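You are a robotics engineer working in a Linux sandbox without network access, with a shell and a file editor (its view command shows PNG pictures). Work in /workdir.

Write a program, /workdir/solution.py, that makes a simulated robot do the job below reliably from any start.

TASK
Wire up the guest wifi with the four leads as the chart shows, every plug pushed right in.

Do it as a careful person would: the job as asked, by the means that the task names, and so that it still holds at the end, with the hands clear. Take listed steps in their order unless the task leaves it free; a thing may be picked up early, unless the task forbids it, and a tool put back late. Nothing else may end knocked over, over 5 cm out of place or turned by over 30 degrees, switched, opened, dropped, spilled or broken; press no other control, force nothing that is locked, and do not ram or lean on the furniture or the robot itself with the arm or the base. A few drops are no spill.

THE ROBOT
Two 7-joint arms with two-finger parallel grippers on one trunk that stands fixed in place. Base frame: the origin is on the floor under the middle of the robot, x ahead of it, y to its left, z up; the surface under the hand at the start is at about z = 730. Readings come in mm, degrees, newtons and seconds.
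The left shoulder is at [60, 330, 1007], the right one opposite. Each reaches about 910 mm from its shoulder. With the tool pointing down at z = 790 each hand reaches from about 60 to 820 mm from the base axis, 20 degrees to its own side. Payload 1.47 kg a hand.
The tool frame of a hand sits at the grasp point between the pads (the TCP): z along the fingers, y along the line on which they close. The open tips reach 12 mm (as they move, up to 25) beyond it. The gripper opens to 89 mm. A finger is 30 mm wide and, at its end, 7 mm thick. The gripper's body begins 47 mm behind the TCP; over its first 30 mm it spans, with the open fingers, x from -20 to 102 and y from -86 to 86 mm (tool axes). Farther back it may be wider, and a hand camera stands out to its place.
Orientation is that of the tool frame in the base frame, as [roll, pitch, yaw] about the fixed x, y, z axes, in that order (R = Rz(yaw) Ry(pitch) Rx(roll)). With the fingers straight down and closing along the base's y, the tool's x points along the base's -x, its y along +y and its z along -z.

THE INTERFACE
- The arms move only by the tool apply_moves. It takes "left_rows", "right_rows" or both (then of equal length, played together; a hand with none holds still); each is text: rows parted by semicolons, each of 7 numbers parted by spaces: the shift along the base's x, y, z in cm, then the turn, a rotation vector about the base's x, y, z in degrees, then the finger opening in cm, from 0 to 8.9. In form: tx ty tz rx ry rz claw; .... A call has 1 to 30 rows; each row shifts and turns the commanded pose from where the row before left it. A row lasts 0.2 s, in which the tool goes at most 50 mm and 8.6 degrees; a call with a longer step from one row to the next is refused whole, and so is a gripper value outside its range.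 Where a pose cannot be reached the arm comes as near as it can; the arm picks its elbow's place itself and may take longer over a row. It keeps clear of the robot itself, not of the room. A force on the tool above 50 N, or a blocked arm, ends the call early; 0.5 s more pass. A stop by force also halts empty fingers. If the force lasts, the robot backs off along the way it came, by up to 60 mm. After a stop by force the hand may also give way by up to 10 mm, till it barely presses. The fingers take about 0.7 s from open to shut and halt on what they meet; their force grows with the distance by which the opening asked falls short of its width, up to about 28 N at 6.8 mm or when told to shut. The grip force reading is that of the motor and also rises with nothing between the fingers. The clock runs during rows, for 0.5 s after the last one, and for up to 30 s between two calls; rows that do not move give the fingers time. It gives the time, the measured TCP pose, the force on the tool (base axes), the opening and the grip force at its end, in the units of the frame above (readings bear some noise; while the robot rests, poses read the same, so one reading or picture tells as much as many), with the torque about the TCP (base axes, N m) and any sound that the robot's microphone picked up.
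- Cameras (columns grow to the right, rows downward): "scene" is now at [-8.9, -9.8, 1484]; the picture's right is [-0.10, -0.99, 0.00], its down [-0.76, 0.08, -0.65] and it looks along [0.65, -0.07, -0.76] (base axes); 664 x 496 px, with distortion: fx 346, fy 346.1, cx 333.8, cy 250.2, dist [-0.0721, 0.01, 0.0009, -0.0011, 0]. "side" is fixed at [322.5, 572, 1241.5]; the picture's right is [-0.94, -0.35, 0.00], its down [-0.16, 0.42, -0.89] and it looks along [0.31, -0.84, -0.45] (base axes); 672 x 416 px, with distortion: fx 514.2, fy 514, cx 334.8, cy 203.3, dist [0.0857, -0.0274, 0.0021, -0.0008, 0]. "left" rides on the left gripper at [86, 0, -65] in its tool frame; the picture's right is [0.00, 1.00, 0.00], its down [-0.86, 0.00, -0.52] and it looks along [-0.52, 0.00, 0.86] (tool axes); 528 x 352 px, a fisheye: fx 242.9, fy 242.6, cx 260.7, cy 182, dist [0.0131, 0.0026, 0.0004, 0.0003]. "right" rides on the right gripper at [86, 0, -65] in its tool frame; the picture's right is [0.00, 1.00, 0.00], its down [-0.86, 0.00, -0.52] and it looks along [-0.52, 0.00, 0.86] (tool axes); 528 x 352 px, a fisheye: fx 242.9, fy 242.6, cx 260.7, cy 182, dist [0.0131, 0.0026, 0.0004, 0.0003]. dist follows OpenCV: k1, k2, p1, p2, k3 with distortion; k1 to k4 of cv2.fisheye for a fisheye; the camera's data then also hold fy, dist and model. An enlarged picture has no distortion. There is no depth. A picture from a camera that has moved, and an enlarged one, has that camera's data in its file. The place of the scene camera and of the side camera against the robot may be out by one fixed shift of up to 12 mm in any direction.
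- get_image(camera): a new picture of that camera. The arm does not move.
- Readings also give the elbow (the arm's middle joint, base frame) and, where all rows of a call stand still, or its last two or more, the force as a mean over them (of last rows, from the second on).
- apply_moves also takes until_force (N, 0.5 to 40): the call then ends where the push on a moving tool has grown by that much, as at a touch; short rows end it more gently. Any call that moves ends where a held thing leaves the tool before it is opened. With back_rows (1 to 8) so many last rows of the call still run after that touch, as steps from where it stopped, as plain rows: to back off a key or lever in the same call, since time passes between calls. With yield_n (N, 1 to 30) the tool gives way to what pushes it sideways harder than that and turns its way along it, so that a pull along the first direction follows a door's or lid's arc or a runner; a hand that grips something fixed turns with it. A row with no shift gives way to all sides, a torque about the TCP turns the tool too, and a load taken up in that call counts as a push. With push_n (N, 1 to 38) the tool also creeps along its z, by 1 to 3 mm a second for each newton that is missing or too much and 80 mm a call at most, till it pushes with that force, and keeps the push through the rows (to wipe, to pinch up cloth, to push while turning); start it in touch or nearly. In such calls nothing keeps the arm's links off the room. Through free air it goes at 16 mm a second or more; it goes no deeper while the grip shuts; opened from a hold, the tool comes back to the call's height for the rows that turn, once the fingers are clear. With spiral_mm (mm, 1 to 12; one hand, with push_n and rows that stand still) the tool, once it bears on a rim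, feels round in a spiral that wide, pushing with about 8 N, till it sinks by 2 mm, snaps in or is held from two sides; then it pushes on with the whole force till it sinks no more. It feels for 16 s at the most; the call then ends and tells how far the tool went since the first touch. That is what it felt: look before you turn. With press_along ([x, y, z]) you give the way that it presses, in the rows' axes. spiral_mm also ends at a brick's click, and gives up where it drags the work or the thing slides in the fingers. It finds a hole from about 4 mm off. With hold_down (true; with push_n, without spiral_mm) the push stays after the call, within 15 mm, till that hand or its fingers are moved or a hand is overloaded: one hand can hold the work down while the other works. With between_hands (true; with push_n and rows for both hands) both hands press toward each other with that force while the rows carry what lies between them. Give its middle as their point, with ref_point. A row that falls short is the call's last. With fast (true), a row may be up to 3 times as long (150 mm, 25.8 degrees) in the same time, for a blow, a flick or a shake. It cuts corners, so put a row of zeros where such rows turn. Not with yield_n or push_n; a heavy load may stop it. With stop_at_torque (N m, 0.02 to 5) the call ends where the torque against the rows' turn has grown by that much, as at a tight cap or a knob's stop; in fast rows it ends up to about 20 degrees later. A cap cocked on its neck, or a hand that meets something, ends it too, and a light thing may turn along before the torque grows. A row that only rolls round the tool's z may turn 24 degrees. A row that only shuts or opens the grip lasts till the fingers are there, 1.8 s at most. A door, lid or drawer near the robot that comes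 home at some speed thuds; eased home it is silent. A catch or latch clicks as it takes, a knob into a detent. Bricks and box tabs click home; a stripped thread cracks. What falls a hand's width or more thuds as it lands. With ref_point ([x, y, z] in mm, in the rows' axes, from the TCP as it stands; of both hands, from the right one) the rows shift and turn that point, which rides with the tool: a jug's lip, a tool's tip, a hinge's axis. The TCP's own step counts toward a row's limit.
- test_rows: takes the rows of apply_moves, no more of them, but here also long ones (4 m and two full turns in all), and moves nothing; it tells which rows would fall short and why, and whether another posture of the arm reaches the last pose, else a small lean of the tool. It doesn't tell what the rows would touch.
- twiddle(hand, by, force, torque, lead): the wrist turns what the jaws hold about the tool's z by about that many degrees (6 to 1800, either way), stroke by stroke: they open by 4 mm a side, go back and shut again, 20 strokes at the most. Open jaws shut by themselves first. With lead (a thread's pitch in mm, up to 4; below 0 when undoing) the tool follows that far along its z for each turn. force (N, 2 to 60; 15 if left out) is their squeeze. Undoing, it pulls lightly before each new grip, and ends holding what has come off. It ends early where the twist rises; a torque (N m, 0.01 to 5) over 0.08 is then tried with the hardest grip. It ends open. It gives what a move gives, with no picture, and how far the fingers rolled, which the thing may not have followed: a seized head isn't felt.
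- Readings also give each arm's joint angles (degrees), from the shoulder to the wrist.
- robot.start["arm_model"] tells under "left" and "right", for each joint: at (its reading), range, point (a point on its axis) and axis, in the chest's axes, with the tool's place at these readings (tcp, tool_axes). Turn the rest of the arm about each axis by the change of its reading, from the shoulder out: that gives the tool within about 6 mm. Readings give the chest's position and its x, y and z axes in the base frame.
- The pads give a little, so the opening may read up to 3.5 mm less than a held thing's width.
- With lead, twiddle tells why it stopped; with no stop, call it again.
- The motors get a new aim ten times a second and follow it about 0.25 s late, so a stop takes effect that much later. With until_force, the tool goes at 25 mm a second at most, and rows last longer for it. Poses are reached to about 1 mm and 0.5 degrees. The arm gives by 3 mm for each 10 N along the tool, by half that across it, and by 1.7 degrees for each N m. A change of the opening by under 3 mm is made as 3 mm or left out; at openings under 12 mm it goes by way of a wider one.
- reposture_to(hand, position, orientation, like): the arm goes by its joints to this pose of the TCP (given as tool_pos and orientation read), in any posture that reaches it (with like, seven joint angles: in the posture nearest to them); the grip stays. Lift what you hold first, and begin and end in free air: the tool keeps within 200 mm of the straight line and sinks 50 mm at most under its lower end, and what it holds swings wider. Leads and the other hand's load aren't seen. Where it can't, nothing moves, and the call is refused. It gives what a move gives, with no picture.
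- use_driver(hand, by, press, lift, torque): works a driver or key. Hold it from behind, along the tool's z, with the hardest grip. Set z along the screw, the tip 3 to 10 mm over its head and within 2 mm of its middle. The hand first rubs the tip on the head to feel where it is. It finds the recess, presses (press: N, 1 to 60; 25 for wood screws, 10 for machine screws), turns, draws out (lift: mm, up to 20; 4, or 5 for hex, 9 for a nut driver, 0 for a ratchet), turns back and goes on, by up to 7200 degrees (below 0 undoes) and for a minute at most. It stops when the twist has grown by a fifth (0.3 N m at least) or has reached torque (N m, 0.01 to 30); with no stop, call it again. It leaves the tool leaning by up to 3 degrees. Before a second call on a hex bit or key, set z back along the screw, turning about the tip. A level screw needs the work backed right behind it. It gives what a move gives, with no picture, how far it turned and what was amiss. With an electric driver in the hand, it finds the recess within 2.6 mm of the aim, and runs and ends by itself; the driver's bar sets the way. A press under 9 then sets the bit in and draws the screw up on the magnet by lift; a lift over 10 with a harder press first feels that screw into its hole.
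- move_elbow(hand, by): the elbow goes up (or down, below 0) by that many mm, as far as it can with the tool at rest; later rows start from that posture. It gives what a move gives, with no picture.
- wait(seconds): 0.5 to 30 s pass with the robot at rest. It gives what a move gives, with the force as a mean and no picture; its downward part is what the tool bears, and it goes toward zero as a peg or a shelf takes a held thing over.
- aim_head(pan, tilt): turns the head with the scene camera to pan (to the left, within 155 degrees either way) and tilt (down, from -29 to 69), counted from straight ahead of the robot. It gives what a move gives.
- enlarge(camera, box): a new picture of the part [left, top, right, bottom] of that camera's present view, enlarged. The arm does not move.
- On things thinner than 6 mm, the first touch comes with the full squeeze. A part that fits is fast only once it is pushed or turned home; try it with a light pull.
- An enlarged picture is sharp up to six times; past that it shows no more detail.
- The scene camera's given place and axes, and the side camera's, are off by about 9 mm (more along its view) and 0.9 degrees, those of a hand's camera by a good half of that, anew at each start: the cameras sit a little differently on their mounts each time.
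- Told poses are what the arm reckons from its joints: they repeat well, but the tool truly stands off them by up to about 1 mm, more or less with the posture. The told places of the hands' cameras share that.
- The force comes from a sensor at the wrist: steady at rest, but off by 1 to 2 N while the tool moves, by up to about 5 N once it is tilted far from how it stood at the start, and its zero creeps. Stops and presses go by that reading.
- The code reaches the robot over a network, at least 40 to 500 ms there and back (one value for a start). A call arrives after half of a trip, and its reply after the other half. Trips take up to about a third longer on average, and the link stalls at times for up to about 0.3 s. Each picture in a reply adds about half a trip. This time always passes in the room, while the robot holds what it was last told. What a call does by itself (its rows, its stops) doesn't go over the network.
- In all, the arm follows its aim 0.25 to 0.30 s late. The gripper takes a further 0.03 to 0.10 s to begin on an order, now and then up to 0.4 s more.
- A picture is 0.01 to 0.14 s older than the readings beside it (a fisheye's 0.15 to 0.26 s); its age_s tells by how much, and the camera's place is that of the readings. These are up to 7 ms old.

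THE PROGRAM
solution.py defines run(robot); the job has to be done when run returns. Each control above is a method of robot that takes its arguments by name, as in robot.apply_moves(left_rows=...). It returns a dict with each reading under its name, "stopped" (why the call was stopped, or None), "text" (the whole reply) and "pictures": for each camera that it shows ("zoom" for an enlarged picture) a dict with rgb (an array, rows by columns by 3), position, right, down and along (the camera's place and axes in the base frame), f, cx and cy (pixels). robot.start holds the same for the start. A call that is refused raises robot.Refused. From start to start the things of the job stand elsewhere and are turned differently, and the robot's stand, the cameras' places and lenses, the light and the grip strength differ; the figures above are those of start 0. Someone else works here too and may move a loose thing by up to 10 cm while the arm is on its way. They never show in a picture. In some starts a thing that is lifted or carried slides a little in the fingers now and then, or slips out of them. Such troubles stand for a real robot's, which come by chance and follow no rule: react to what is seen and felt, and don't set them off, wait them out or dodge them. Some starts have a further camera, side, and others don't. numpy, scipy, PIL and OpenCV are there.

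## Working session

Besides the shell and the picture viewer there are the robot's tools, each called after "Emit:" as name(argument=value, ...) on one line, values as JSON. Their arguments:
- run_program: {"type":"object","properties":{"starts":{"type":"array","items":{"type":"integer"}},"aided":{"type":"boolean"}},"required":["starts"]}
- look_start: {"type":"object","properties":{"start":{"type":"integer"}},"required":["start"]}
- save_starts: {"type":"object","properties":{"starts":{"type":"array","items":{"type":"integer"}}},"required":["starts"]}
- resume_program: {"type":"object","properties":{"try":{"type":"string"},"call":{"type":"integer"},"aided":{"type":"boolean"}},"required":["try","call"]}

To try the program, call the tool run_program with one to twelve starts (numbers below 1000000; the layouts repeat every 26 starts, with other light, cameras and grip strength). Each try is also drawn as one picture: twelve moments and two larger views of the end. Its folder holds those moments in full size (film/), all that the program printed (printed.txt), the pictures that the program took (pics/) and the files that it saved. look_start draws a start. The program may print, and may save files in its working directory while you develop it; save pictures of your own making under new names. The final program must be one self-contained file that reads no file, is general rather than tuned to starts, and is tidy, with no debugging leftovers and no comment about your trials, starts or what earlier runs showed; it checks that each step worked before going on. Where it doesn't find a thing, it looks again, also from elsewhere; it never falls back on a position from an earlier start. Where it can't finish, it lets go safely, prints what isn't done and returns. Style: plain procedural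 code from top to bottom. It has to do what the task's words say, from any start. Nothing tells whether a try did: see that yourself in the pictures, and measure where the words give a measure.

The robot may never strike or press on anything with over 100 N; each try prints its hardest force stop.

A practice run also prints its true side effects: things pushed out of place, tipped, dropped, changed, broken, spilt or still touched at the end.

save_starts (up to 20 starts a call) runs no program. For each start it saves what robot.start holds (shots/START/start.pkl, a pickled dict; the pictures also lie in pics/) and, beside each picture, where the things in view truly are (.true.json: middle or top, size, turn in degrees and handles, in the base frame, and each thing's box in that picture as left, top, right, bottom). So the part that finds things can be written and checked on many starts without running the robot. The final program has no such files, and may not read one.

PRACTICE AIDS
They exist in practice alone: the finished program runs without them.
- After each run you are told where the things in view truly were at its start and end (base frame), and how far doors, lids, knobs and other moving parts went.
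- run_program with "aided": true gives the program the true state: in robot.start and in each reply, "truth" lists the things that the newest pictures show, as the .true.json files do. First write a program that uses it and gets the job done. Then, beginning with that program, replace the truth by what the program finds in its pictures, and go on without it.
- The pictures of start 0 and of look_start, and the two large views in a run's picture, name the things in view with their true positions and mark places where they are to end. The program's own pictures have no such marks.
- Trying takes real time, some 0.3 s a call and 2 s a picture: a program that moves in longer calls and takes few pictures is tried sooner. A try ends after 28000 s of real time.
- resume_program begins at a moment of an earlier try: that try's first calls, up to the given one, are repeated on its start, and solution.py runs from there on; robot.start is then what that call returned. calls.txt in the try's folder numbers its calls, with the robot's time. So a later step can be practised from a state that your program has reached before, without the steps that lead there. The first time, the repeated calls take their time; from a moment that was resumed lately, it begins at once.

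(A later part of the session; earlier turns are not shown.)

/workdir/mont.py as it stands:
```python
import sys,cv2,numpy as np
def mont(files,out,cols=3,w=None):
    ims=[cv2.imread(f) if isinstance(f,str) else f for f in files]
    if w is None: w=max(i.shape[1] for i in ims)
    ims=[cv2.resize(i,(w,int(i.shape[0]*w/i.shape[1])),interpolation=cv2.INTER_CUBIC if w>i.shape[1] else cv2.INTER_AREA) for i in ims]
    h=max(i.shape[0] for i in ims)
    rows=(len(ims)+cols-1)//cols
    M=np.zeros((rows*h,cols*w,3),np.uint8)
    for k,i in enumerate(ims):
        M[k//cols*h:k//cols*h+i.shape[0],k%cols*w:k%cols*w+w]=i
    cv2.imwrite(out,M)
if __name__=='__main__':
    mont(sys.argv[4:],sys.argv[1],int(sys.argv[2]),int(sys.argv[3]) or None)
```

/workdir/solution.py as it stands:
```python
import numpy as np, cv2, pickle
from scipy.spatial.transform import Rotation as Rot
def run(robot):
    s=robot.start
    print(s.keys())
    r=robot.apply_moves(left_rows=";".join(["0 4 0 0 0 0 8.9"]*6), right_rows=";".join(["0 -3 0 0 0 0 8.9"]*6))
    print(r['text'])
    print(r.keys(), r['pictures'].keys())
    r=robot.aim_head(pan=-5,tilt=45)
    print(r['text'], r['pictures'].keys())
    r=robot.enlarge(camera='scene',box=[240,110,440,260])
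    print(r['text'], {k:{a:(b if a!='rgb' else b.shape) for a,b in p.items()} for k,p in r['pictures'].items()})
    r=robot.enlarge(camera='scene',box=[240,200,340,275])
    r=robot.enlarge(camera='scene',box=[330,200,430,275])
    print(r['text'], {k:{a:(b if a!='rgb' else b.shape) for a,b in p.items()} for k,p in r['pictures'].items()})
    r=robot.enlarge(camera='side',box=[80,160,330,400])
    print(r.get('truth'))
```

```bash
cd /workdir; ls -R runs/004_start0 | head -50; cut -c1-900 runs/004_start0/printed.txt | head -70; cat runs/004_start0/calls.txt; python3 mont.py v/a.png 2 0 runs/004_start0/pics/*zoom*.png
```

```text
runs/004_start0:
calls.txt
film
film.png
pics
printed.txt
solution.py

runs/004_start0/film:
00_0s.png
01_0s.png
02_0s.png
03_0s.png
04_0s.png
05_0s.png
06_4s.png
07_4s.png
08_4s.png
09_4s.png
10_4s.png
11_4s.png

runs/004_start0/pics:
000_left.json
000_left.png
000_right.json
000_right.png
000_scene.json
000_scene.png
000_side.json
000_side.png
003_zoom.json
003_zoom.png
004_zoom.json
004_zoom.png
005_zoom.json
005_zoom.png
006_zoom.json
006_zoom.png
dict_keys(['stopped', 'text', 't', 'left_tool_pos', 'left_orientation', 'left_ft_force', 'left_moment', 'left_opening', 'left_gripper_force', 'left_joint angles', 'left_elbow', 'right_tool_pos', 'right_orientation', 'right_ft_force', 'right_moment', 'right_opening', 'right_gripper_force', 'right_joint angles', 'right_elbow', 'chest position', 'chest axes', 'head pan, tilt', 'truth', 'pictures', 'arm_model'])
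t: 2.1
left_tool_pos: [450.4, 345.8, 1034.5]
left_orientation: [-179.9, 0.0, 180.0]
left_ft_force: [-0.2, -0.5, 0.3]
left_moment: [0.08, -0.02, -0.01]
left_opening: 88.7
left_gripper_force: 0.0
left_joint angles: [25.4, -18.9, -24.0, 123.2, -7.8, 74.3, -175.4]
left_elbow: [24.0, 371.1, 1300.2]
right_tool_pos: [392.1, -425.3, 1091.4]
right_orientation: [-179.8, 0.1, 179.9]
right_ft_force: [0.2, 0.2, 0.3]
right_moment: [-0.02, 0.03, -0.01]
right_opening: 88.7
right_gripper_force: 0.1
right_joint angles: [65.2, -53.2, -47.8, 117.9, -37.4, 101.2, -156.5]
right_elbow: [5.9, -540.2, 1211.1]
left joints allow a turn about the tool's z of: [0.0, -360.0]
right joints allow a turn about the tool's z of: [360.0, -50.0]
chest position: [0.0, 0.2, 1007.1]
chest axes: [[1.0, 0.0, 0.0], [0.0, 1.0, 0.0], [0.0, 0.0, 1.0]]
head pan, tilt: [-6.0, 49.5]
dict_keys(['stopped', 'text', 't', 'left_tool_pos', 'left_orientation', 'left_ft_force', 'left_moment', 'left_opening', 'left_gripper_force', 'left_joint angles', 'left_elbow', 'right_tool_pos', 'right_orientation', 'right_ft_force', 'right_moment', 'right_opening', 'right_gripper_force', 'right_joint angles', 'right_elbow', "left joints allow a turn about the tool's z of", "right joints allow a turn about the tool's z of", 'chest position', 'chest axes', 'head pan, tilt', 'truth', 'pictures']) dict_keys([])
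t: 3.3
left_tool_pos: [450.5, 345.5, 1034.5]
left_orientation: [-180.0, 0.0, 180.0]
left_ft_force: [-0.4, -0.4, 0.2]
left_moment: [0.07, -0.06, 0.0]
left_opening: 88.7
left_gripper_force: 0.0
left_joint angles: [25.3, -18.9, -23.9, 123.2, -7.8, 74.3, -175.3]
left_elbow: [23.8, 369.9, 1299.9]
right_tool_pos: [392.2, -425.0, 1091.4]
right_orientation: [-179.7, 0.1, 179.9]
right_ft_force: [0.2, 0.1, 0.2]
right_moment: [-0.01, 0.03, 0.0]
right_opening: 88.7
right_gripper_force: 0.1
right_joint angles: [65.2, -53.1, -47.7, 117.9, -37.4, 101.2, -156.5]
right_elbow: [5.9, -540.2, 1211.1]
chest position: [0.0, 0.1, 1007.1]
chest axes: [[1.0, 0.0, 0.0], [0.0, 1.0, 0.0], [0.0, 0.0, 1.0]]
head pan, tilt: [-5.1, 44.9] dict_keys([])
3.26 times; it has an f, cx and cy of its own {'zoom': {'position': array([  -3.4,   -8.8, 1491.6]), 'right': array([-0.0886, -0.9961,  0.    ]), 'down': array([-0.7034,  0.0625, -0.7081]), 'along': array([ 0.7053, -0.0627, -0.7061]), 'f': 1126.6, 'cx': 310.4, 'cy': 466.0, 'age_s': 0.052, 'rgb': (498, 664, 3)}}
6.58 times; it has an f, cx and cy of its own {'zoom': {'position': array([  -3.4,   -8.8, 1491.6]), 'right': array([-0.0886, -0.9961,  0.    ]), 'down': array([-0.7034,  0.0625, -0.7081]), 'along': array([ 0.7053, -0.0627, -0.7061]), 'f': 2277.7, 'cx': 25.1, 'cy': 333.4, 'age_s': 0.043, 'rgb': (498, 664, 3)}}
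[{'name': 'blue lead', 'centre': [458.0, -95.0, 733.0], 'corners': [[461.0, -224.0, 737.0], [461.0, -224.0, 737.0], [431.0, 31.0, 737.0], [431.0, 31.0, 737.0]], 'top_z': 737.0}, {'name': 'blue network plug', 'centre': [423.0, 53.0, 737.0], 'size': [16.0, 14.0, 51.0], 'yaw': 20.0, 'tilt': 90, 'foot_top_z': [730.0, 744.0]}, {'name': 'blue network plug', 'centre': [460.0, -247.0, 737.0], 'size': [16.0, 14.0, 51.0], 'yaw': 176.0, 'tilt': 90, 'foot_top_z': [730.0, 744.0]}, {'name': 'black lead', 'centre': [568.0, -149.0, 733.0], 'corners': [[582.0, -273.0, 737.0], [582.0, -273.0, 737.0], [548.0, -26.0, 737.0], [548.0, -26.0, 737.0]], 'top_z': 737.0}, {'name': 'black round plug', 'centre': [547.0, -4.0, 737.0], 'size': [16.0, 14.0, 48.0], 'yaw': 3.0, 'tilt': 90, 'foot_top_z': [730.0, 744.0]}, {'name': 'black round plug', 'centre': [582.0, -295.0, 737.0], 'size': [16.0, 14.0, 48.0], 'yaw': -179
1 2.1 s apply_moves
2 3.3 s aim_head
3 3.6 s enlarge
4 3.8 s enlarge
5 4.1 s enlarge
6 4.3 s enlarge
```

View /workdir/v/a.png

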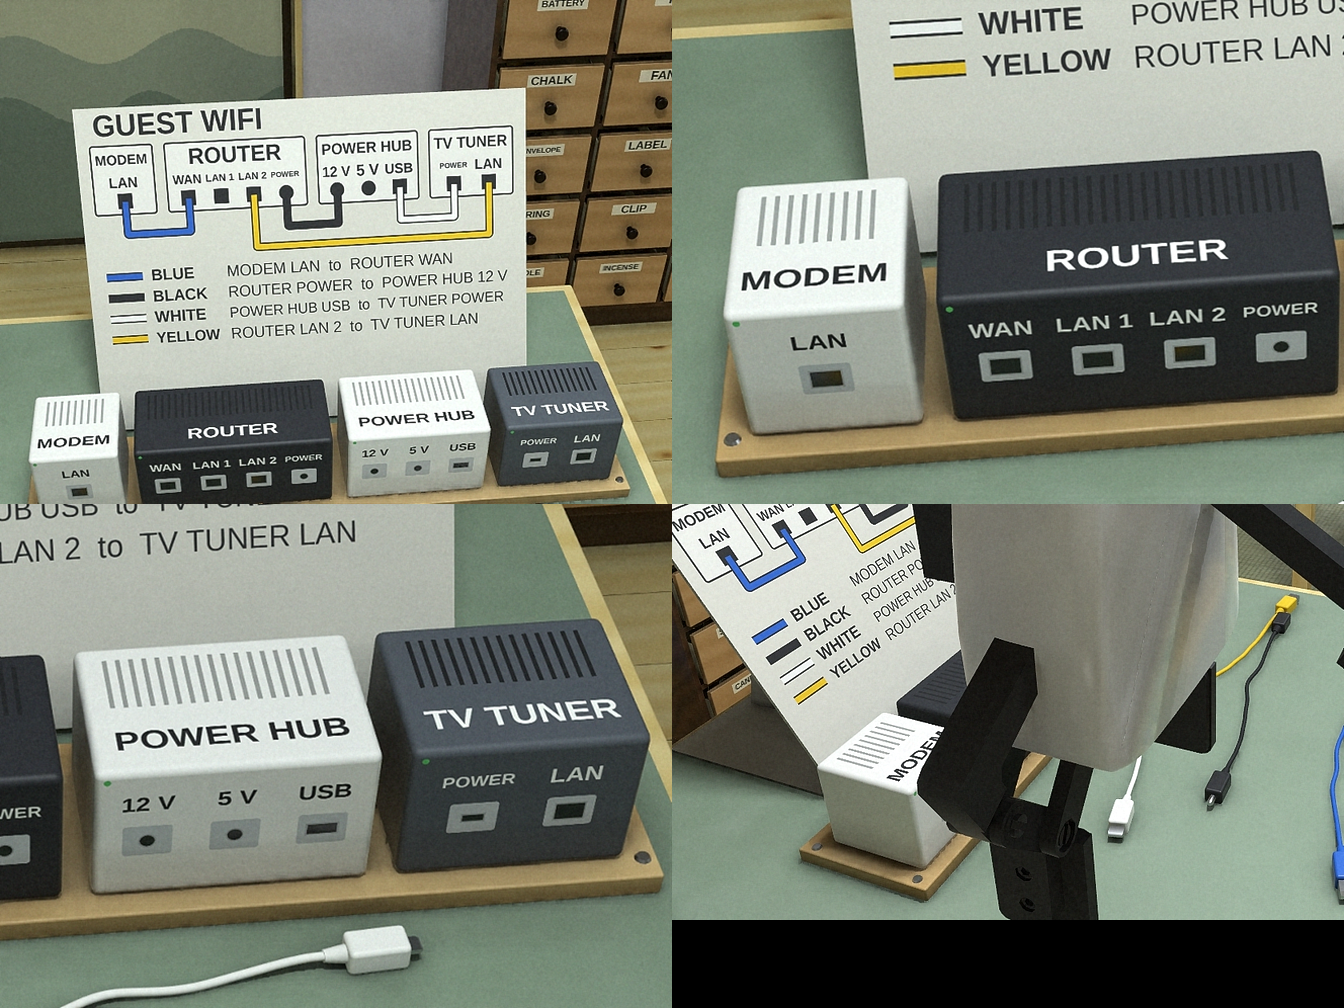

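View /workdir/runs/004_start0/film.png

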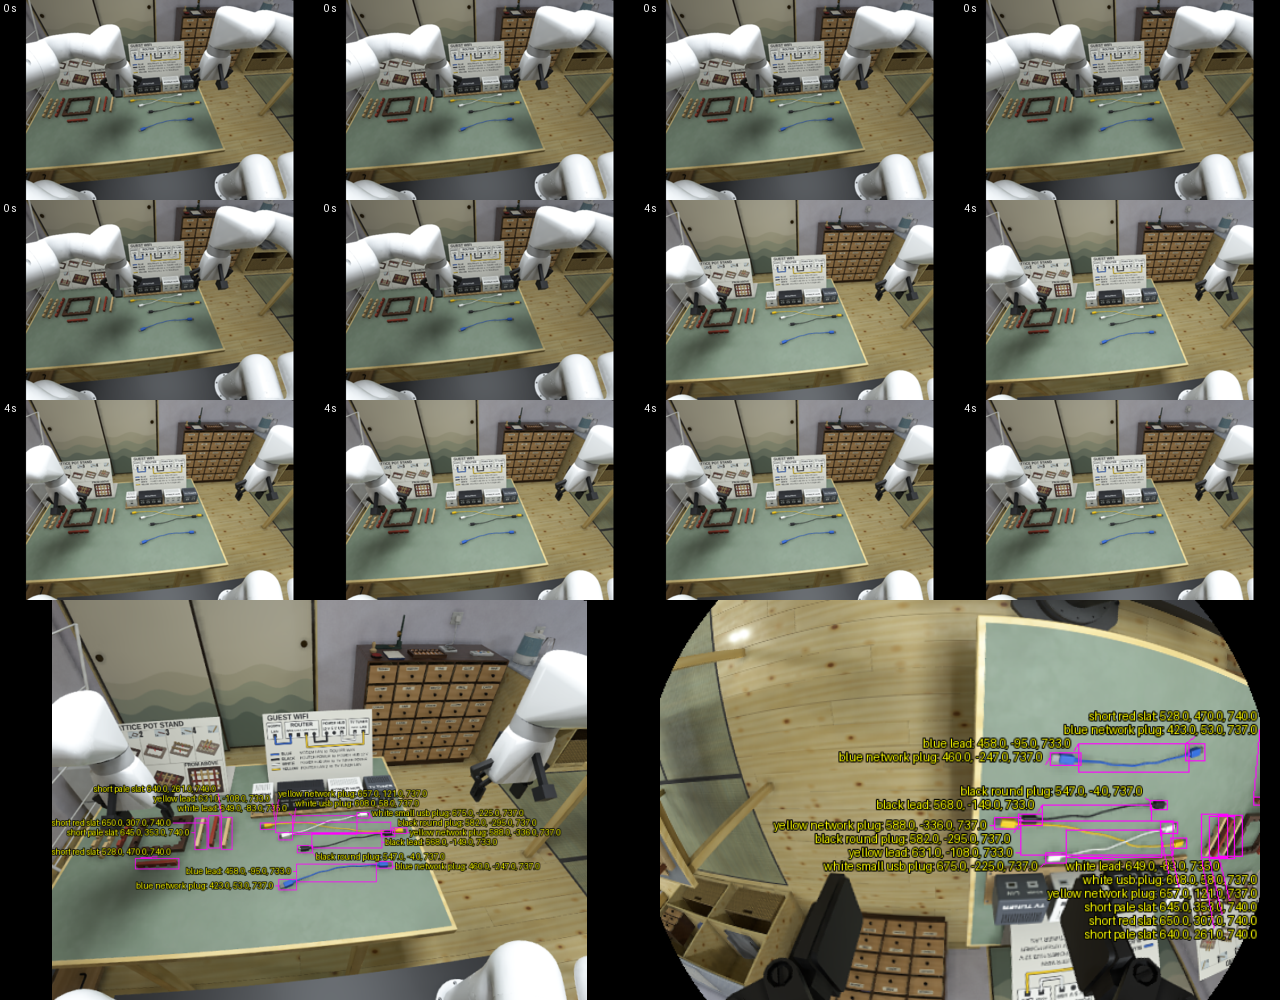

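```bash
cd /workdir; cat > devlib.py <<'E'
import numpy as np, cv2, pickle
from scipy.spatial.transform import Rotation as Rot
S={}
LOG=[]
def toolR(psi,th):
    p,t=np.radians([psi,th])
    z=np.array([np.sin(t)*np.cos(p),np.sin(t)*np.sin(p),-np.cos(t)])
    x=np.array([np.cos(t)*np.cos(p),np.cos(t)*np.sin(p),np.sin(t)])
    return np.column_stack([x,np.cross(z,x),z])
def pose(h):
    r=S['r']
    return np.array(r[h+'_tool_pos'],float),Rot.from_euler('xyz',r[h+'_orientation'],degrees=True).as_matrix()
def note(r):
    if 'left_tool_pos' in r: S['r']=r
    return r
def rows_to(h,way,op,step=35,turn=8):
    p,R=pose(h); out=[]
    for q,Q in way:
        d=np.array(q,float)-p; w=Rot.from_matrix(Q@R.T).as_rotvec(degrees=True)
        n=int(max(1,np.ceil(np.linalg.norm(d)/step),np.ceil(np.linalg.norm(w)/turn)))
        out+=[np.r_[d/n/10,w/n,op/10]]*n
        p,R=np.array(q,float),Q
    return out
def txt(rows): return ';'.join(' '.join('%.4f'%v for v in r) for r in rows)
def go(h,way,op,step=35,turn=8,hold=0,**kw):
    rows=rows_to(h,way,op,step,turn)+[np.r_[np.zeros(6),op/10]]*hold
    for i in range(0,len(rows),30):
        r=note(S['robot'].apply_moves(**{h+'_rows':txt(rows[i:i+30])},**kw))
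        if r['stopped']: print('STOP',r['stopped']); break
    p,R=pose(h)
    print(h,'t',r['t'],'err',np.round(p-way[-1][0],1),round(np.degrees(Rot.from_matrix(R@way[-1][1].T).magnitude()),1),'F',r[h+'_ft_force'],'op',r[h+'_opening'],'q',r[h+'_joint angles'])
    return r
def snap(cam,box=None,tag=''):
    rb=S['robot']
    r=rb.get_image(camera=cam) if box is None else rb.enlarge(camera=cam,box=[int(v) for v in box])
    pic=dict(list(r['pictures'].values())[0]); pic['cam']=cam; pic['tag']=tag; pic['truth']=r.get('truth')
    pic['tool']={h:pose(h) for h in ('left','right')}; pic['opening']={h:S['r'][h+'_opening'] for h in ('left','right')}
    LOG.append(pic); return pic
def begin(robot):
    S['robot']=robot; S['r']=robot.start
def save(name='log.pkl'):
    pickle.dump(LOG,open(name,'wb'))
E
cat > e1.py <<'E'
def run(robot):
    begin(robot)
    p,R=pose('left')
    go('left',[([400,250,1000],toolR(270,0)),([420,250,1000],toolR(0,0)),([450,250,980],toolR(0,45))],89)
    p,R=pose('right')
    go('right',[([400,-300,1000],toolR(90,0)),([420,-300,1000],toolR(0,0)),([450,-300,980],toolR(0,45))],89)
    print(S['r']['text'])
    snap('left');snap('right');snap('scene')
    go('right',[([620,-200,820],toolR(0,65))],89,hold=2)
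    snap('right'); snap('right',[176,88,352,205]); snap('side')
    go('right',[([675,-230,790],toolR(0,70))],89,hold=2)
    snap('right'); snap('right',[176,88,352,205]); snap('side')
    go('right',[([620,-225,830],toolR(0,45))],89,hold=2)
    snap('right')
    go('right',[([600,-320,790],toolR(0,35))],89,hold=2)
    snap('right'); snap('right',[176,150,352,300])
    go('right',[([460,-247,790],toolR(0,35))],89,hold=2)
    snap('right'); snap('right',[176,150,352,300])
    save()
E
cat devlib.py e1.py > solution.py
```

```text
(no output)
```

Emit:
run_program(starts=[0])

```text
start 0: the program ran to its end; ended at 27 s after 21 calls; force stops 0; side effects: none; picture: runs/005_start0/film.png
truly, at the start (base frame, mm): blue lead middle [458.0, -95.0, 733.0]; blue network plug middle [423.0, 53.0, 737.0], turned 20.0 degrees; blue network plug middle [460.0, -247.0, 737.0], turned 176.0 degrees; black lead middle [568.0, -149.0, 733.0]; black round plug middle [547.0, -4.0, 737.0], turned 3.0 degrees; black round plug middle [582.0, -295.0, 737.0], turned -179.0 degrees; white lead middle [649.0, -83.0, 735.0]; white usb plug middle [608.0, 58.0, 737.0], turned 14.0 degrees; white small usb plug middle [675.0, -225.0, 737.0], turned -176.0 degrees; yellow lead middle [631.0, -108.0, 733.0]; yellow network plug middle [657.0, 121.0, 737.0], turned 9.0 degrees; yellow network plug middle [588.0, -336.0, 737.0], turned 172.0 degrees; short pale slat middle [640.0, 261.0, 740.0], turned -1.0 degrees; short red slat middle [650.0, 307.0, 740.0], turned 0.0 degrees; short pale slat middle [645.0, 353.0, 740.0], turned 1.0 degrees
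truly, at the end (base frame, mm): blue lead middle [458.0, -95.0, 733.0]; blue network plug middle [423.0, 53.0, 737.0], turned 20.0 degrees; blue network plug middle [460.0, -247.0, 737.0], turned 176.0 degrees; black lead middle [568.0, -149.0, 733.0]; black round plug middle [547.0, -4.0, 737.0], turned 3.0 degrees; black round plug middle [582.0, -295.0, 737.0], turned -179.0 degrees; white lead middle [649.0, -83.0, 735.0]; white usb plug middle [608.0, 58.0, 737.0], turned 14.0 degrees; white small usb plug middle [675.0, -225.0, 737.0], turned -176.0 degrees; yellow lead middle [631.0, -108.0, 733.0]; yellow network plug middle [657.0, 121.0, 737.0], turned 9.0 degrees; yellow network plug middle [588.0, -336.0, 737.0], turned 172.0 degrees; short pale slat middle [640.0, 261.0, 740.0], turned -1.0 degrees; short red slat middle [650.0, 307.0, 740.0], turned 0.0 degrees; short pale slat middle [645.0, 353.0, 740.0], turned 1.0 degrees; short red slat middle [528.0, 470.0, 740.0], turned -90.0 degrees
left t 6.8 err [ 0.4 -0.4  1.1] 0.2 F [-0.1, -0.3, 0.1] op 88.7 q [-4.0, -39.4, 21.8, 168.1, 5.3, 5.9, 13.8]
right t 13.5 err [ 0.8 -0.2  0.8] 0.3 F [-0.2, 0.5, 0.3] op 88.7 q [7.6, -39.2, -9.8, 167.9, -39.0, 7.4, 34.4]
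t: 13.5
left_tool_pos: [450.7, 249.5, 980.8]
left_orientation: [179.9, -44.8, 0.2]
left_ft_force: [-0.1, -0.2, 0.1]
left_moment: [0.01, 0.0, 0.0]
left_opening: 88.7
left_gripper_force: 0.0
left_joint angles: [-4.0, -39.2, 21.8, 168.1, 5.2, 5.8, 13.8]
left_elbow: [-86.2, 299.9, 1264.9]
right_tool_pos: [450.8, -300.2, 980.8]
right_orientation: [179.8, -44.9, -0.1]
right_ft_force: [-0.2, 0.5, 0.3]
right_moment: [-0.06, 0.01, -0.05]
right_opening: 88.7
right_gripper_force: 0.1
right_joint angles: [7.6, -39.2, -9.8, 167.9, -39.0, 7.4, 34.4]
right_elbow: [-83.1, -357.9, 1267.1]
right joints allow a turn about the tool's z of: [220.0, -230.0]
chest position: [-0.1, -0.0, 1007.1]
chest axes: [[1.0, 0.0, 0.0001], [0.0, 1.0, 0.0001], [-0.0001, -0.0001, 1.0]]
head pan, tilt: [-6.0, 49.5]
right t 17.1 err [ 1.   0.2 -0.4] 0.2 F [0.4, 0.9, 0.4] op 88.7 q [-111.1, -58.6, 127.3, 138.4, 6.7, -52.0, 48.3]
right t 19.3 err [-0.4 -1.  -0.4] 0.4 F [0.4, 1.2, 0.7] op 88.7 q [-122.1, -71.2, 129.7, 125.2, 9.0, -57.2, 51.1]
right t 21.9 err [-0.2  0.4  0.6] 0.5 F [0.2, 1.1, 0.2] op 88.7 q [-121.1, -34.7, 126.3, 137.0, -26.6, -27.6, 51.0]
right t 24.1 err [-0.2  0.5  0.3] 0.4 F [0.4, 0.3, 0.6] op 88.7 q [-150.7, -29.4, 141.1, 134.5, -51.0, -22.9, 54.7]
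right t 26.7 err [-0.5 -0.3 -0.2] 0.2 F [0.3, 0.8, 0.6] op 88.7 q [-100.8, -22.6, 112.8, 164.6, -19.7, -29.5, 40.2]
```

```bash
cd /workdir; ls runs/005_start0 runs/005_start0/pics | tr '\n' ' '; python3 mont.py v/a.png 4 500 $(ls runs/005_start0/pics/*.png | tail -n +5)
```

```text
runs/005_start0: calls.txt film film.png log.pkl pics printed.txt solution.py  runs/005_start0/pics: 000_left.json 000_left.png 000_right.json 000_right.png 000_scene.json 000_scene.png 000_side.json 000_side.png 005_left.json 005_left.png 006_right.json 006_right.png 007_scene.json 007_scene.png 009_right.json 009_right.png 010_zoom.json 010_zoom.png 011_side.json 011_side.png 014_right.json 014_right.png 015_zoom.json 015_zoom.png 016_side.json 016_side.png 018_right.json 018_right.png 020_right.json 020_right.png 021_zoom.json 021_zoom.png 024_right.json 024_right.png 025_zoom.json 025_zoom.png 
```

View /workdir/v/a.png

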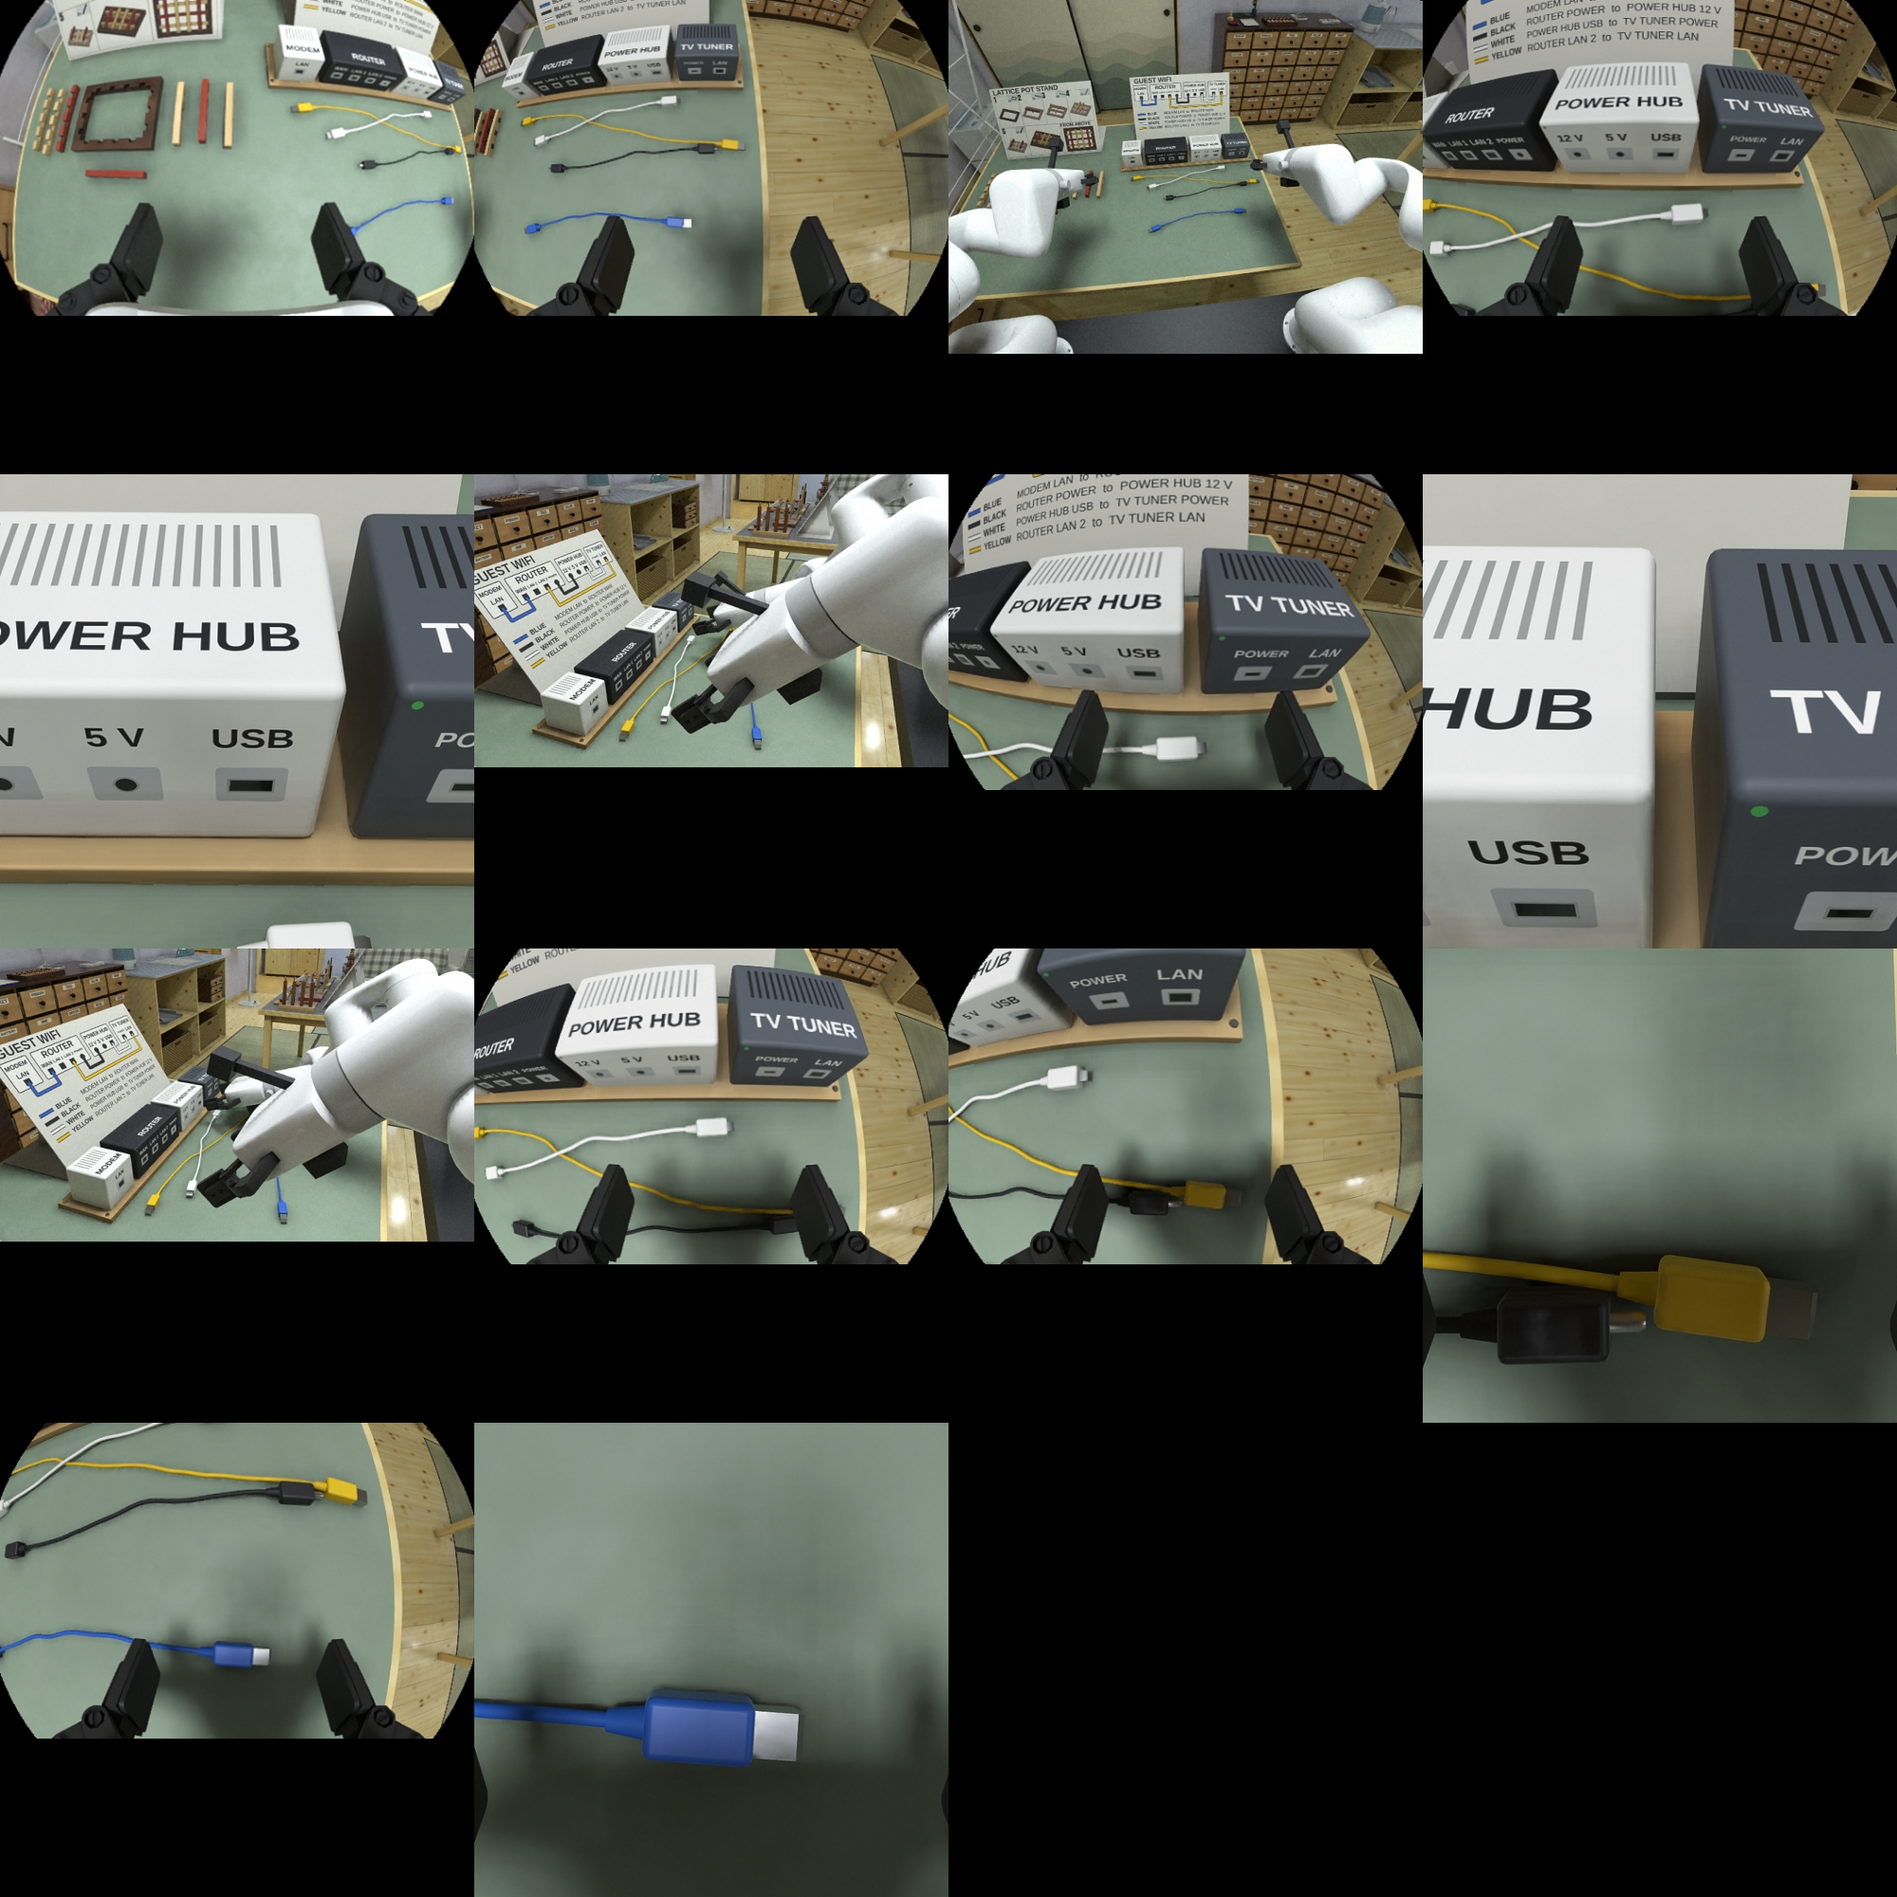

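```bash
cd /workdir; cat > geo.py <<'E'
import numpy as np, cv2, pickle
def proj(pic,P):
    P=np.asarray(P,float); d=P-pic['position']
    x,y,z=d@pic['right'],d@pic['down'],d@pic['along']
    m=pic.get('model'); k=pic.get('dist')
    if m=='fisheye':
        r=np.hypot(x,y)+1e-9; t=np.arctan2(r,z); td=t*(1+k[0]*t**2+k[1]*t**4+k[2]*t**6+k[3]*t**8)
        a,b=x/r*td,y/r*td
    else:
        a,b=x/z,y/z
        if m=='radial':
            r2=a*a+b*b; g=1+k[0]*r2+k[1]*r2**2+k[4]*r2**3
            a,b=a*g+2*k[2]*a*b+k[3]*(r2+2*a*a),b*g+k[2]*(r2+2*b*b)+2*k[3]*a*b
    return np.stack([pic['cx']+pic['f']*a,pic['cy']+pic.get('fy',pic['f'])*b],-1)
def rect(pic,o,ex,ey,w,h,s):
    u,v=np.meshgrid(np.arange(int(w*s))/s,np.arange(int(h*s))/s)
    P=np.asarray(o,float)+u[...,None]*np.asarray(ex,float)+v[...,None]*np.asarray(ey,float)
    q=proj(pic,P).astype(np.float32)
    return cv2.remap(pic['rgb'],q[...,0],q[...,1],cv2.INTER_LINEAR)
E
python3 - <<'E'
from geo import *
from mont import mont
L=pickle.load(open('runs/005_start0/log.pkl','rb'))
for i,p in enumerate(L): print(i,p['cam'],p['rgb'].shape,p['f'],p['cx'],p['cy'],p['position'],p.get('model'))
ims=[]
for x in (730,740,750):
  for i in (3,6,9):
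    ims.append(rect(L[i],[x,100,830],[0,-1,0],[0,0,-1],450,110,2)[...,::-1])
mont(ims,'v/a.png',2)
E
```

```text
0 left (352, 528, 3) 242.9 260.7 182.0 [ 466.2  250.6 1086. ] fisheye
1 right (352, 528, 3) 242.9 260.7 182.0 [ 466.5 -300.3 1086.4] fisheye
2 scene (496, 664, 3) 346.0 333.8 250.2 [  -8.9   -9.8 1484. ] radial
3 right (352, 528, 3) 242.9 260.7 182.0 [ 598.9 -200.2  924.5] fisheye
4 right (528, 528, 3) 661.7 253.0 372.3 [ 598.9 -200.2  924.6] None
5 side (416, 672, 3) 514.2 334.8 203.3 [ 322.5  572.  1241.5] radial
6 right (352, 528, 3) 242.9 260.7 182.0 [ 643.7 -231.1  892.1] fisheye
7 right (528, 528, 3) 661.7 253.0 372.3 [ 643.6 -231.1  892.2] None
8 side (416, 672, 3) 514.2 334.8 203.3 [ 322.5  572.  1241.5] radial
9 right (352, 528, 3) 242.9 260.7 182.0 [ 634.7 -225.2  936.5] fisheye
10 right (352, 528, 3) 242.9 260.7 182.0 [ 633.8 -320.   891.8] fisheye
11 right (528, 528, 3) 641.0 252.9 130.5 [ 633.8 -320.   891.8] None
12 right (352, 528, 3) 242.9 260.7 182.0 [ 493.6 -247.7  891.1] fisheye
13 right (528, 528, 3) 641.0 252.9 130.5 [ 493.7 -247.7  891.2] None
```

View /workdir/v/a.png

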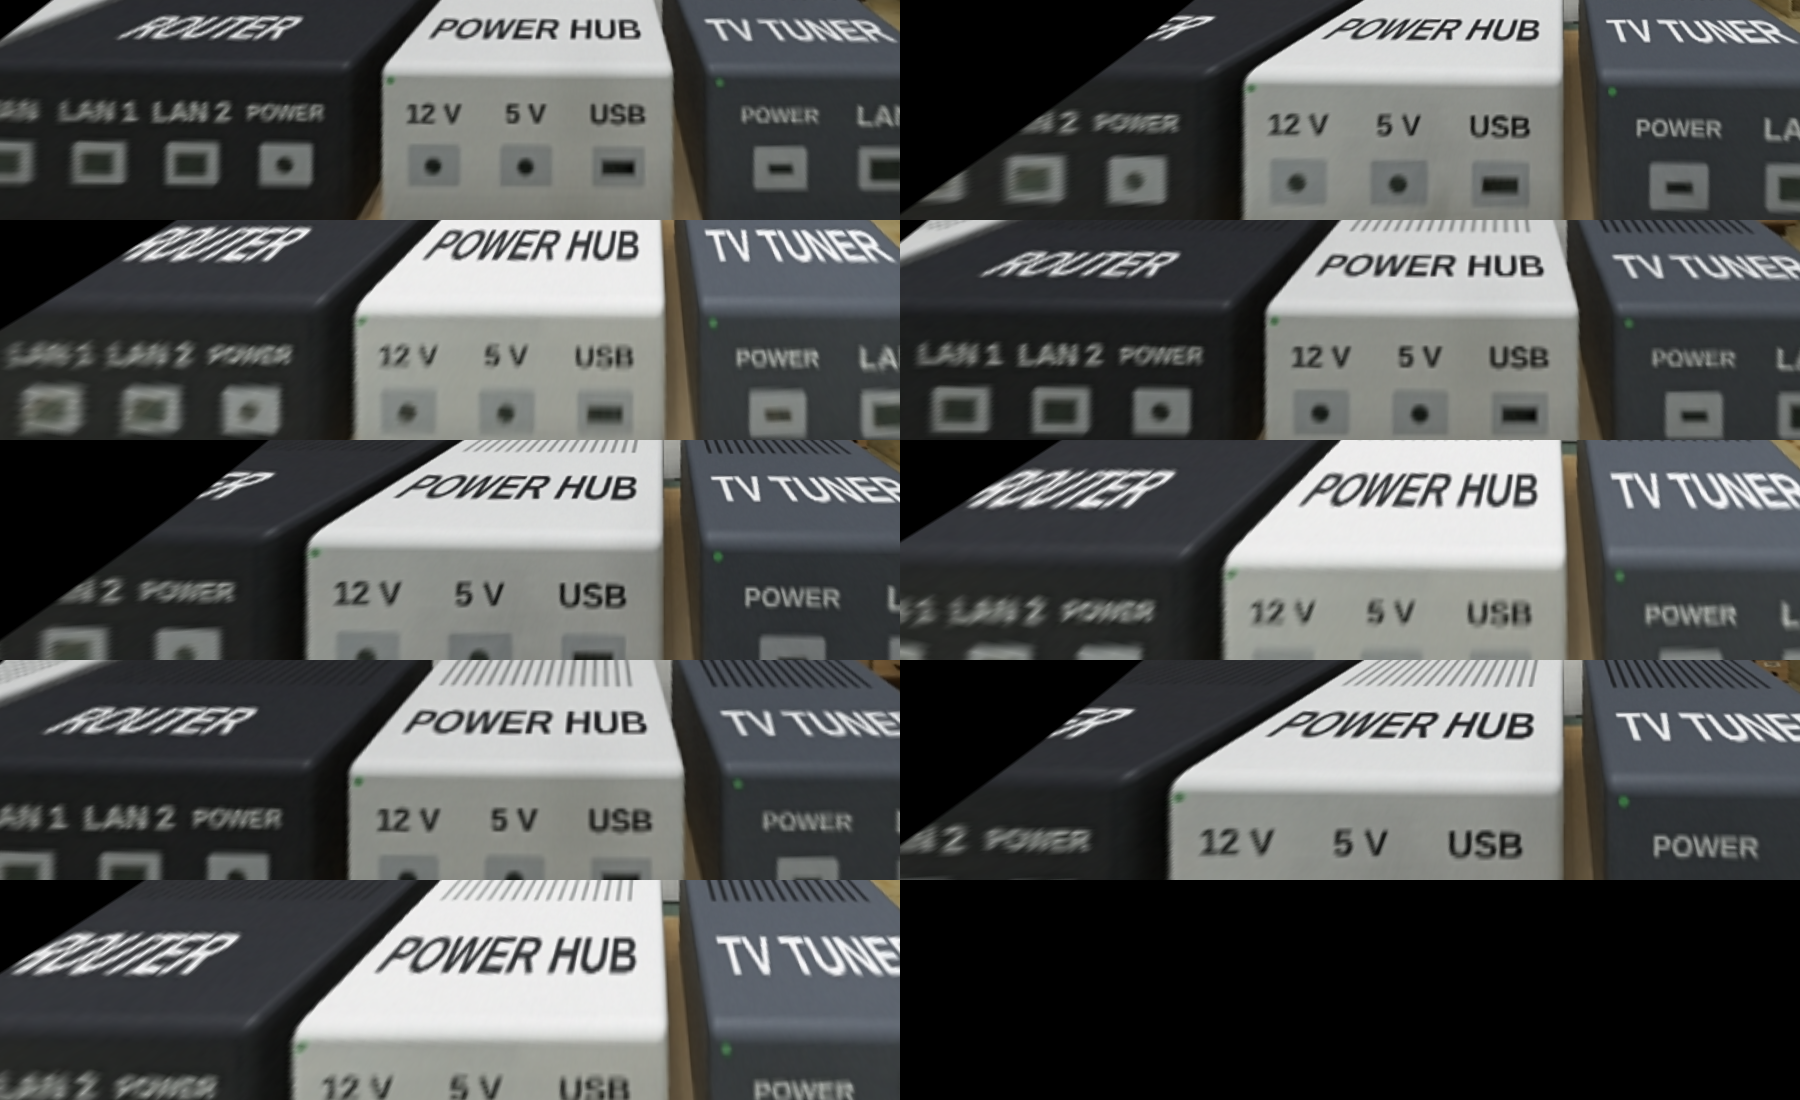

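```bash
cd /workdir; python3 - <<'E'
from geo import *
from mont import mont
L=pickle.load(open('runs/005_start0/log.pkl','rb'))
ims=[]
for x in (700,708,716):
  for i in (3,6):
    ims.append(rect(L[i],[x,100,830],[0,-1,0],[0,0,-1],450,110,2)[...,::-1])
ims.append(rect(L[0],[708,150,830],[0,-1,0],[0,0,-1],450,110,2)[...,::-1])
ims.append(rect(L[1],[708,100,830],[0,-1,0],[0,0,-1],450,110,2)[...,::-1])
mont(ims,'v/a.png',2)
E
```

```text
(no output)
```

View /workdir/v/a.png

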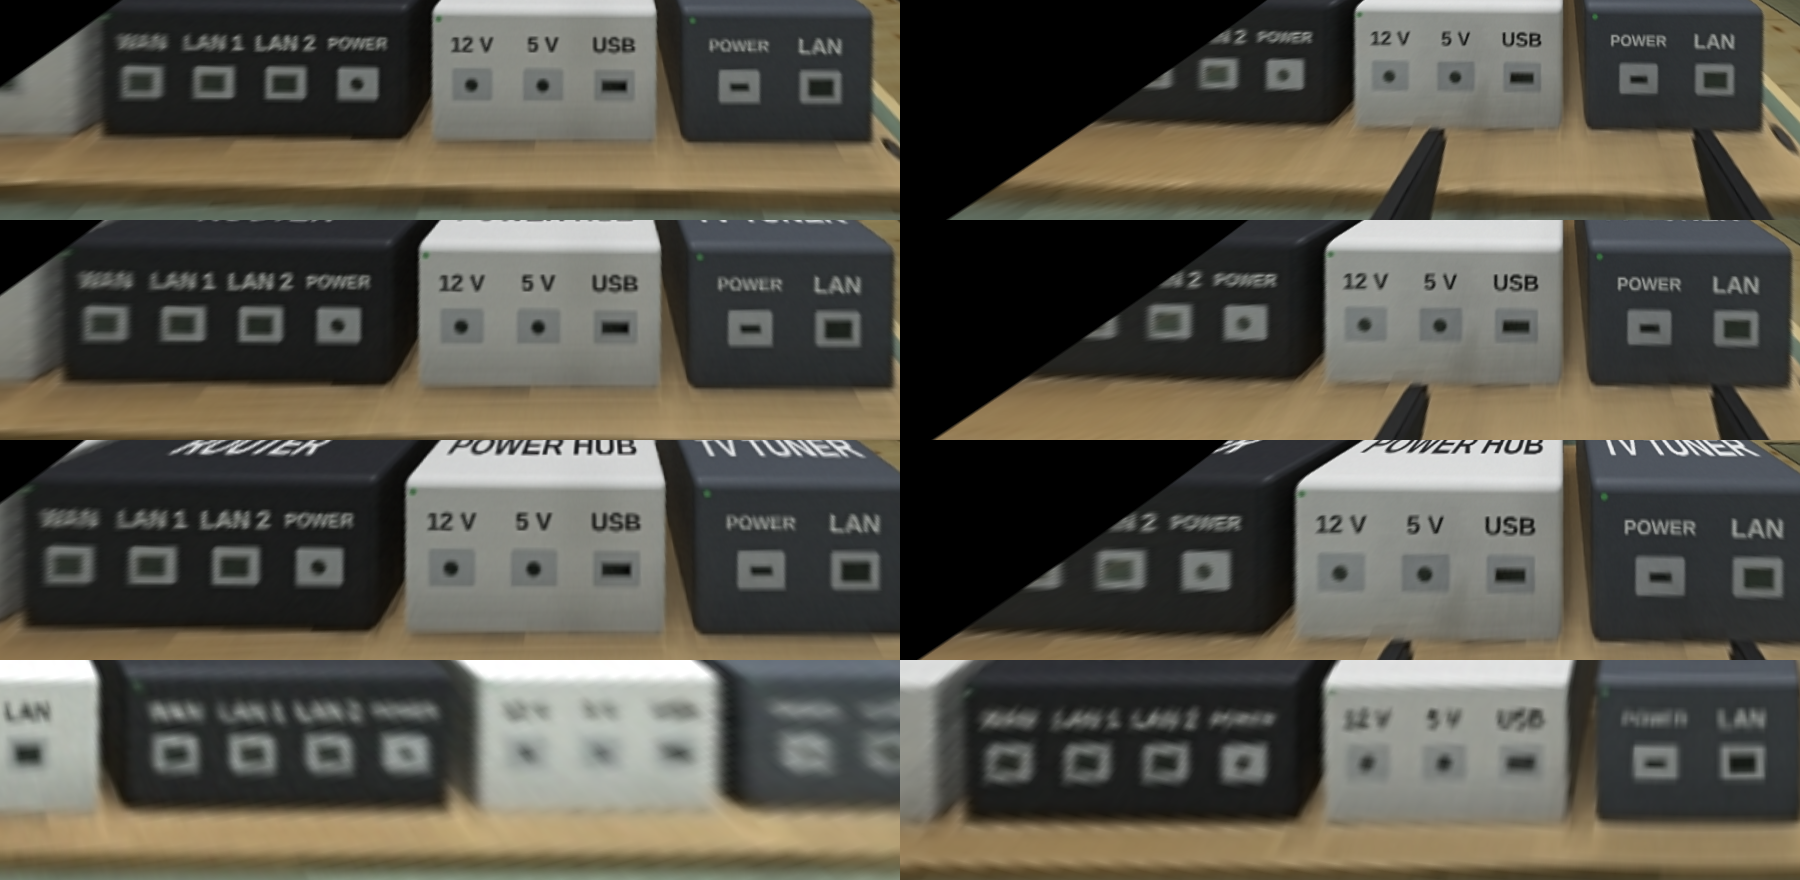

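```bash
cd /workdir; cat geo.py | grep -v '^import' >> devlib.py; cat >> devlib.py <<'E'
def campic(h):
    p,R=pose(h); c=dict(S['robot'].start['pictures'][h]); r0=S['robot'].start
    p0=np.array(r0[h+'_tool_pos']); R0=Rot.from_euler('xyz',r0[h+'_orientation'],degrees=True).as_matrix()
    T=R@R0.T
    c['position']=p+T@(c['position']-p0)
    for k in ('right','down','along'): c[k]=T@c[k]
    return c
def zoom_at(h,P,w,hh=None,tag=''):
    c=campic(h) if h in('left','right') else S['robot'].start['pictures'][h]
    u,v=proj(c,P); hh=hh or w; H,W=c['rgb'].shape[:2]
    u=np.clip(u,w/2,W-w/2); v=np.clip(v,hh/2,H-hh/2)
    return snap(h,[u-w/2,v-hh/2,u+w/2,v+hh/2],tag)
E
cat > e2.py <<'E'
def run(robot):
    begin(robot)
    go('left',[([400,250,1000],toolR(270,0)),([420,250,1000],toolR(0,0)),([480,250,950],toolR(0,25))],89)
    go('right',[([400,-300,1000],toolR(90,0)),([420,-300,1000],toolR(0,0)),([480,-300,950],toolR(0,25))],89)
    for h,ys in (('left',[100,10]),('right',[-50,-170,-300])):
        for y in ys:
            for (x,dy,z,psi,th) in ((630,0,790,0,62),(580,0,800,0,40),(600,50,800,-20,60),(600,-50,800,20,60)):
                go(h,[([x,y+dy,z],toolR(psi,th))],89,hold=3)
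                print(S['r'][h+'_elbow'])
                zoom_at(h,[710,y,775],260,150,'cal')
                if dy==0 and th==62:
                    zoom_at(h,[710,{100:136,10:12,-50:-68,-170:-211,-300:-276}[y],775],88,60,'det')
        go(h,[([500,300 if h=='left' else -300,950],toolR(0,25))],89)
    save()
E
cat devlib.py e2.py > solution.py
```

```text
(no output)
```

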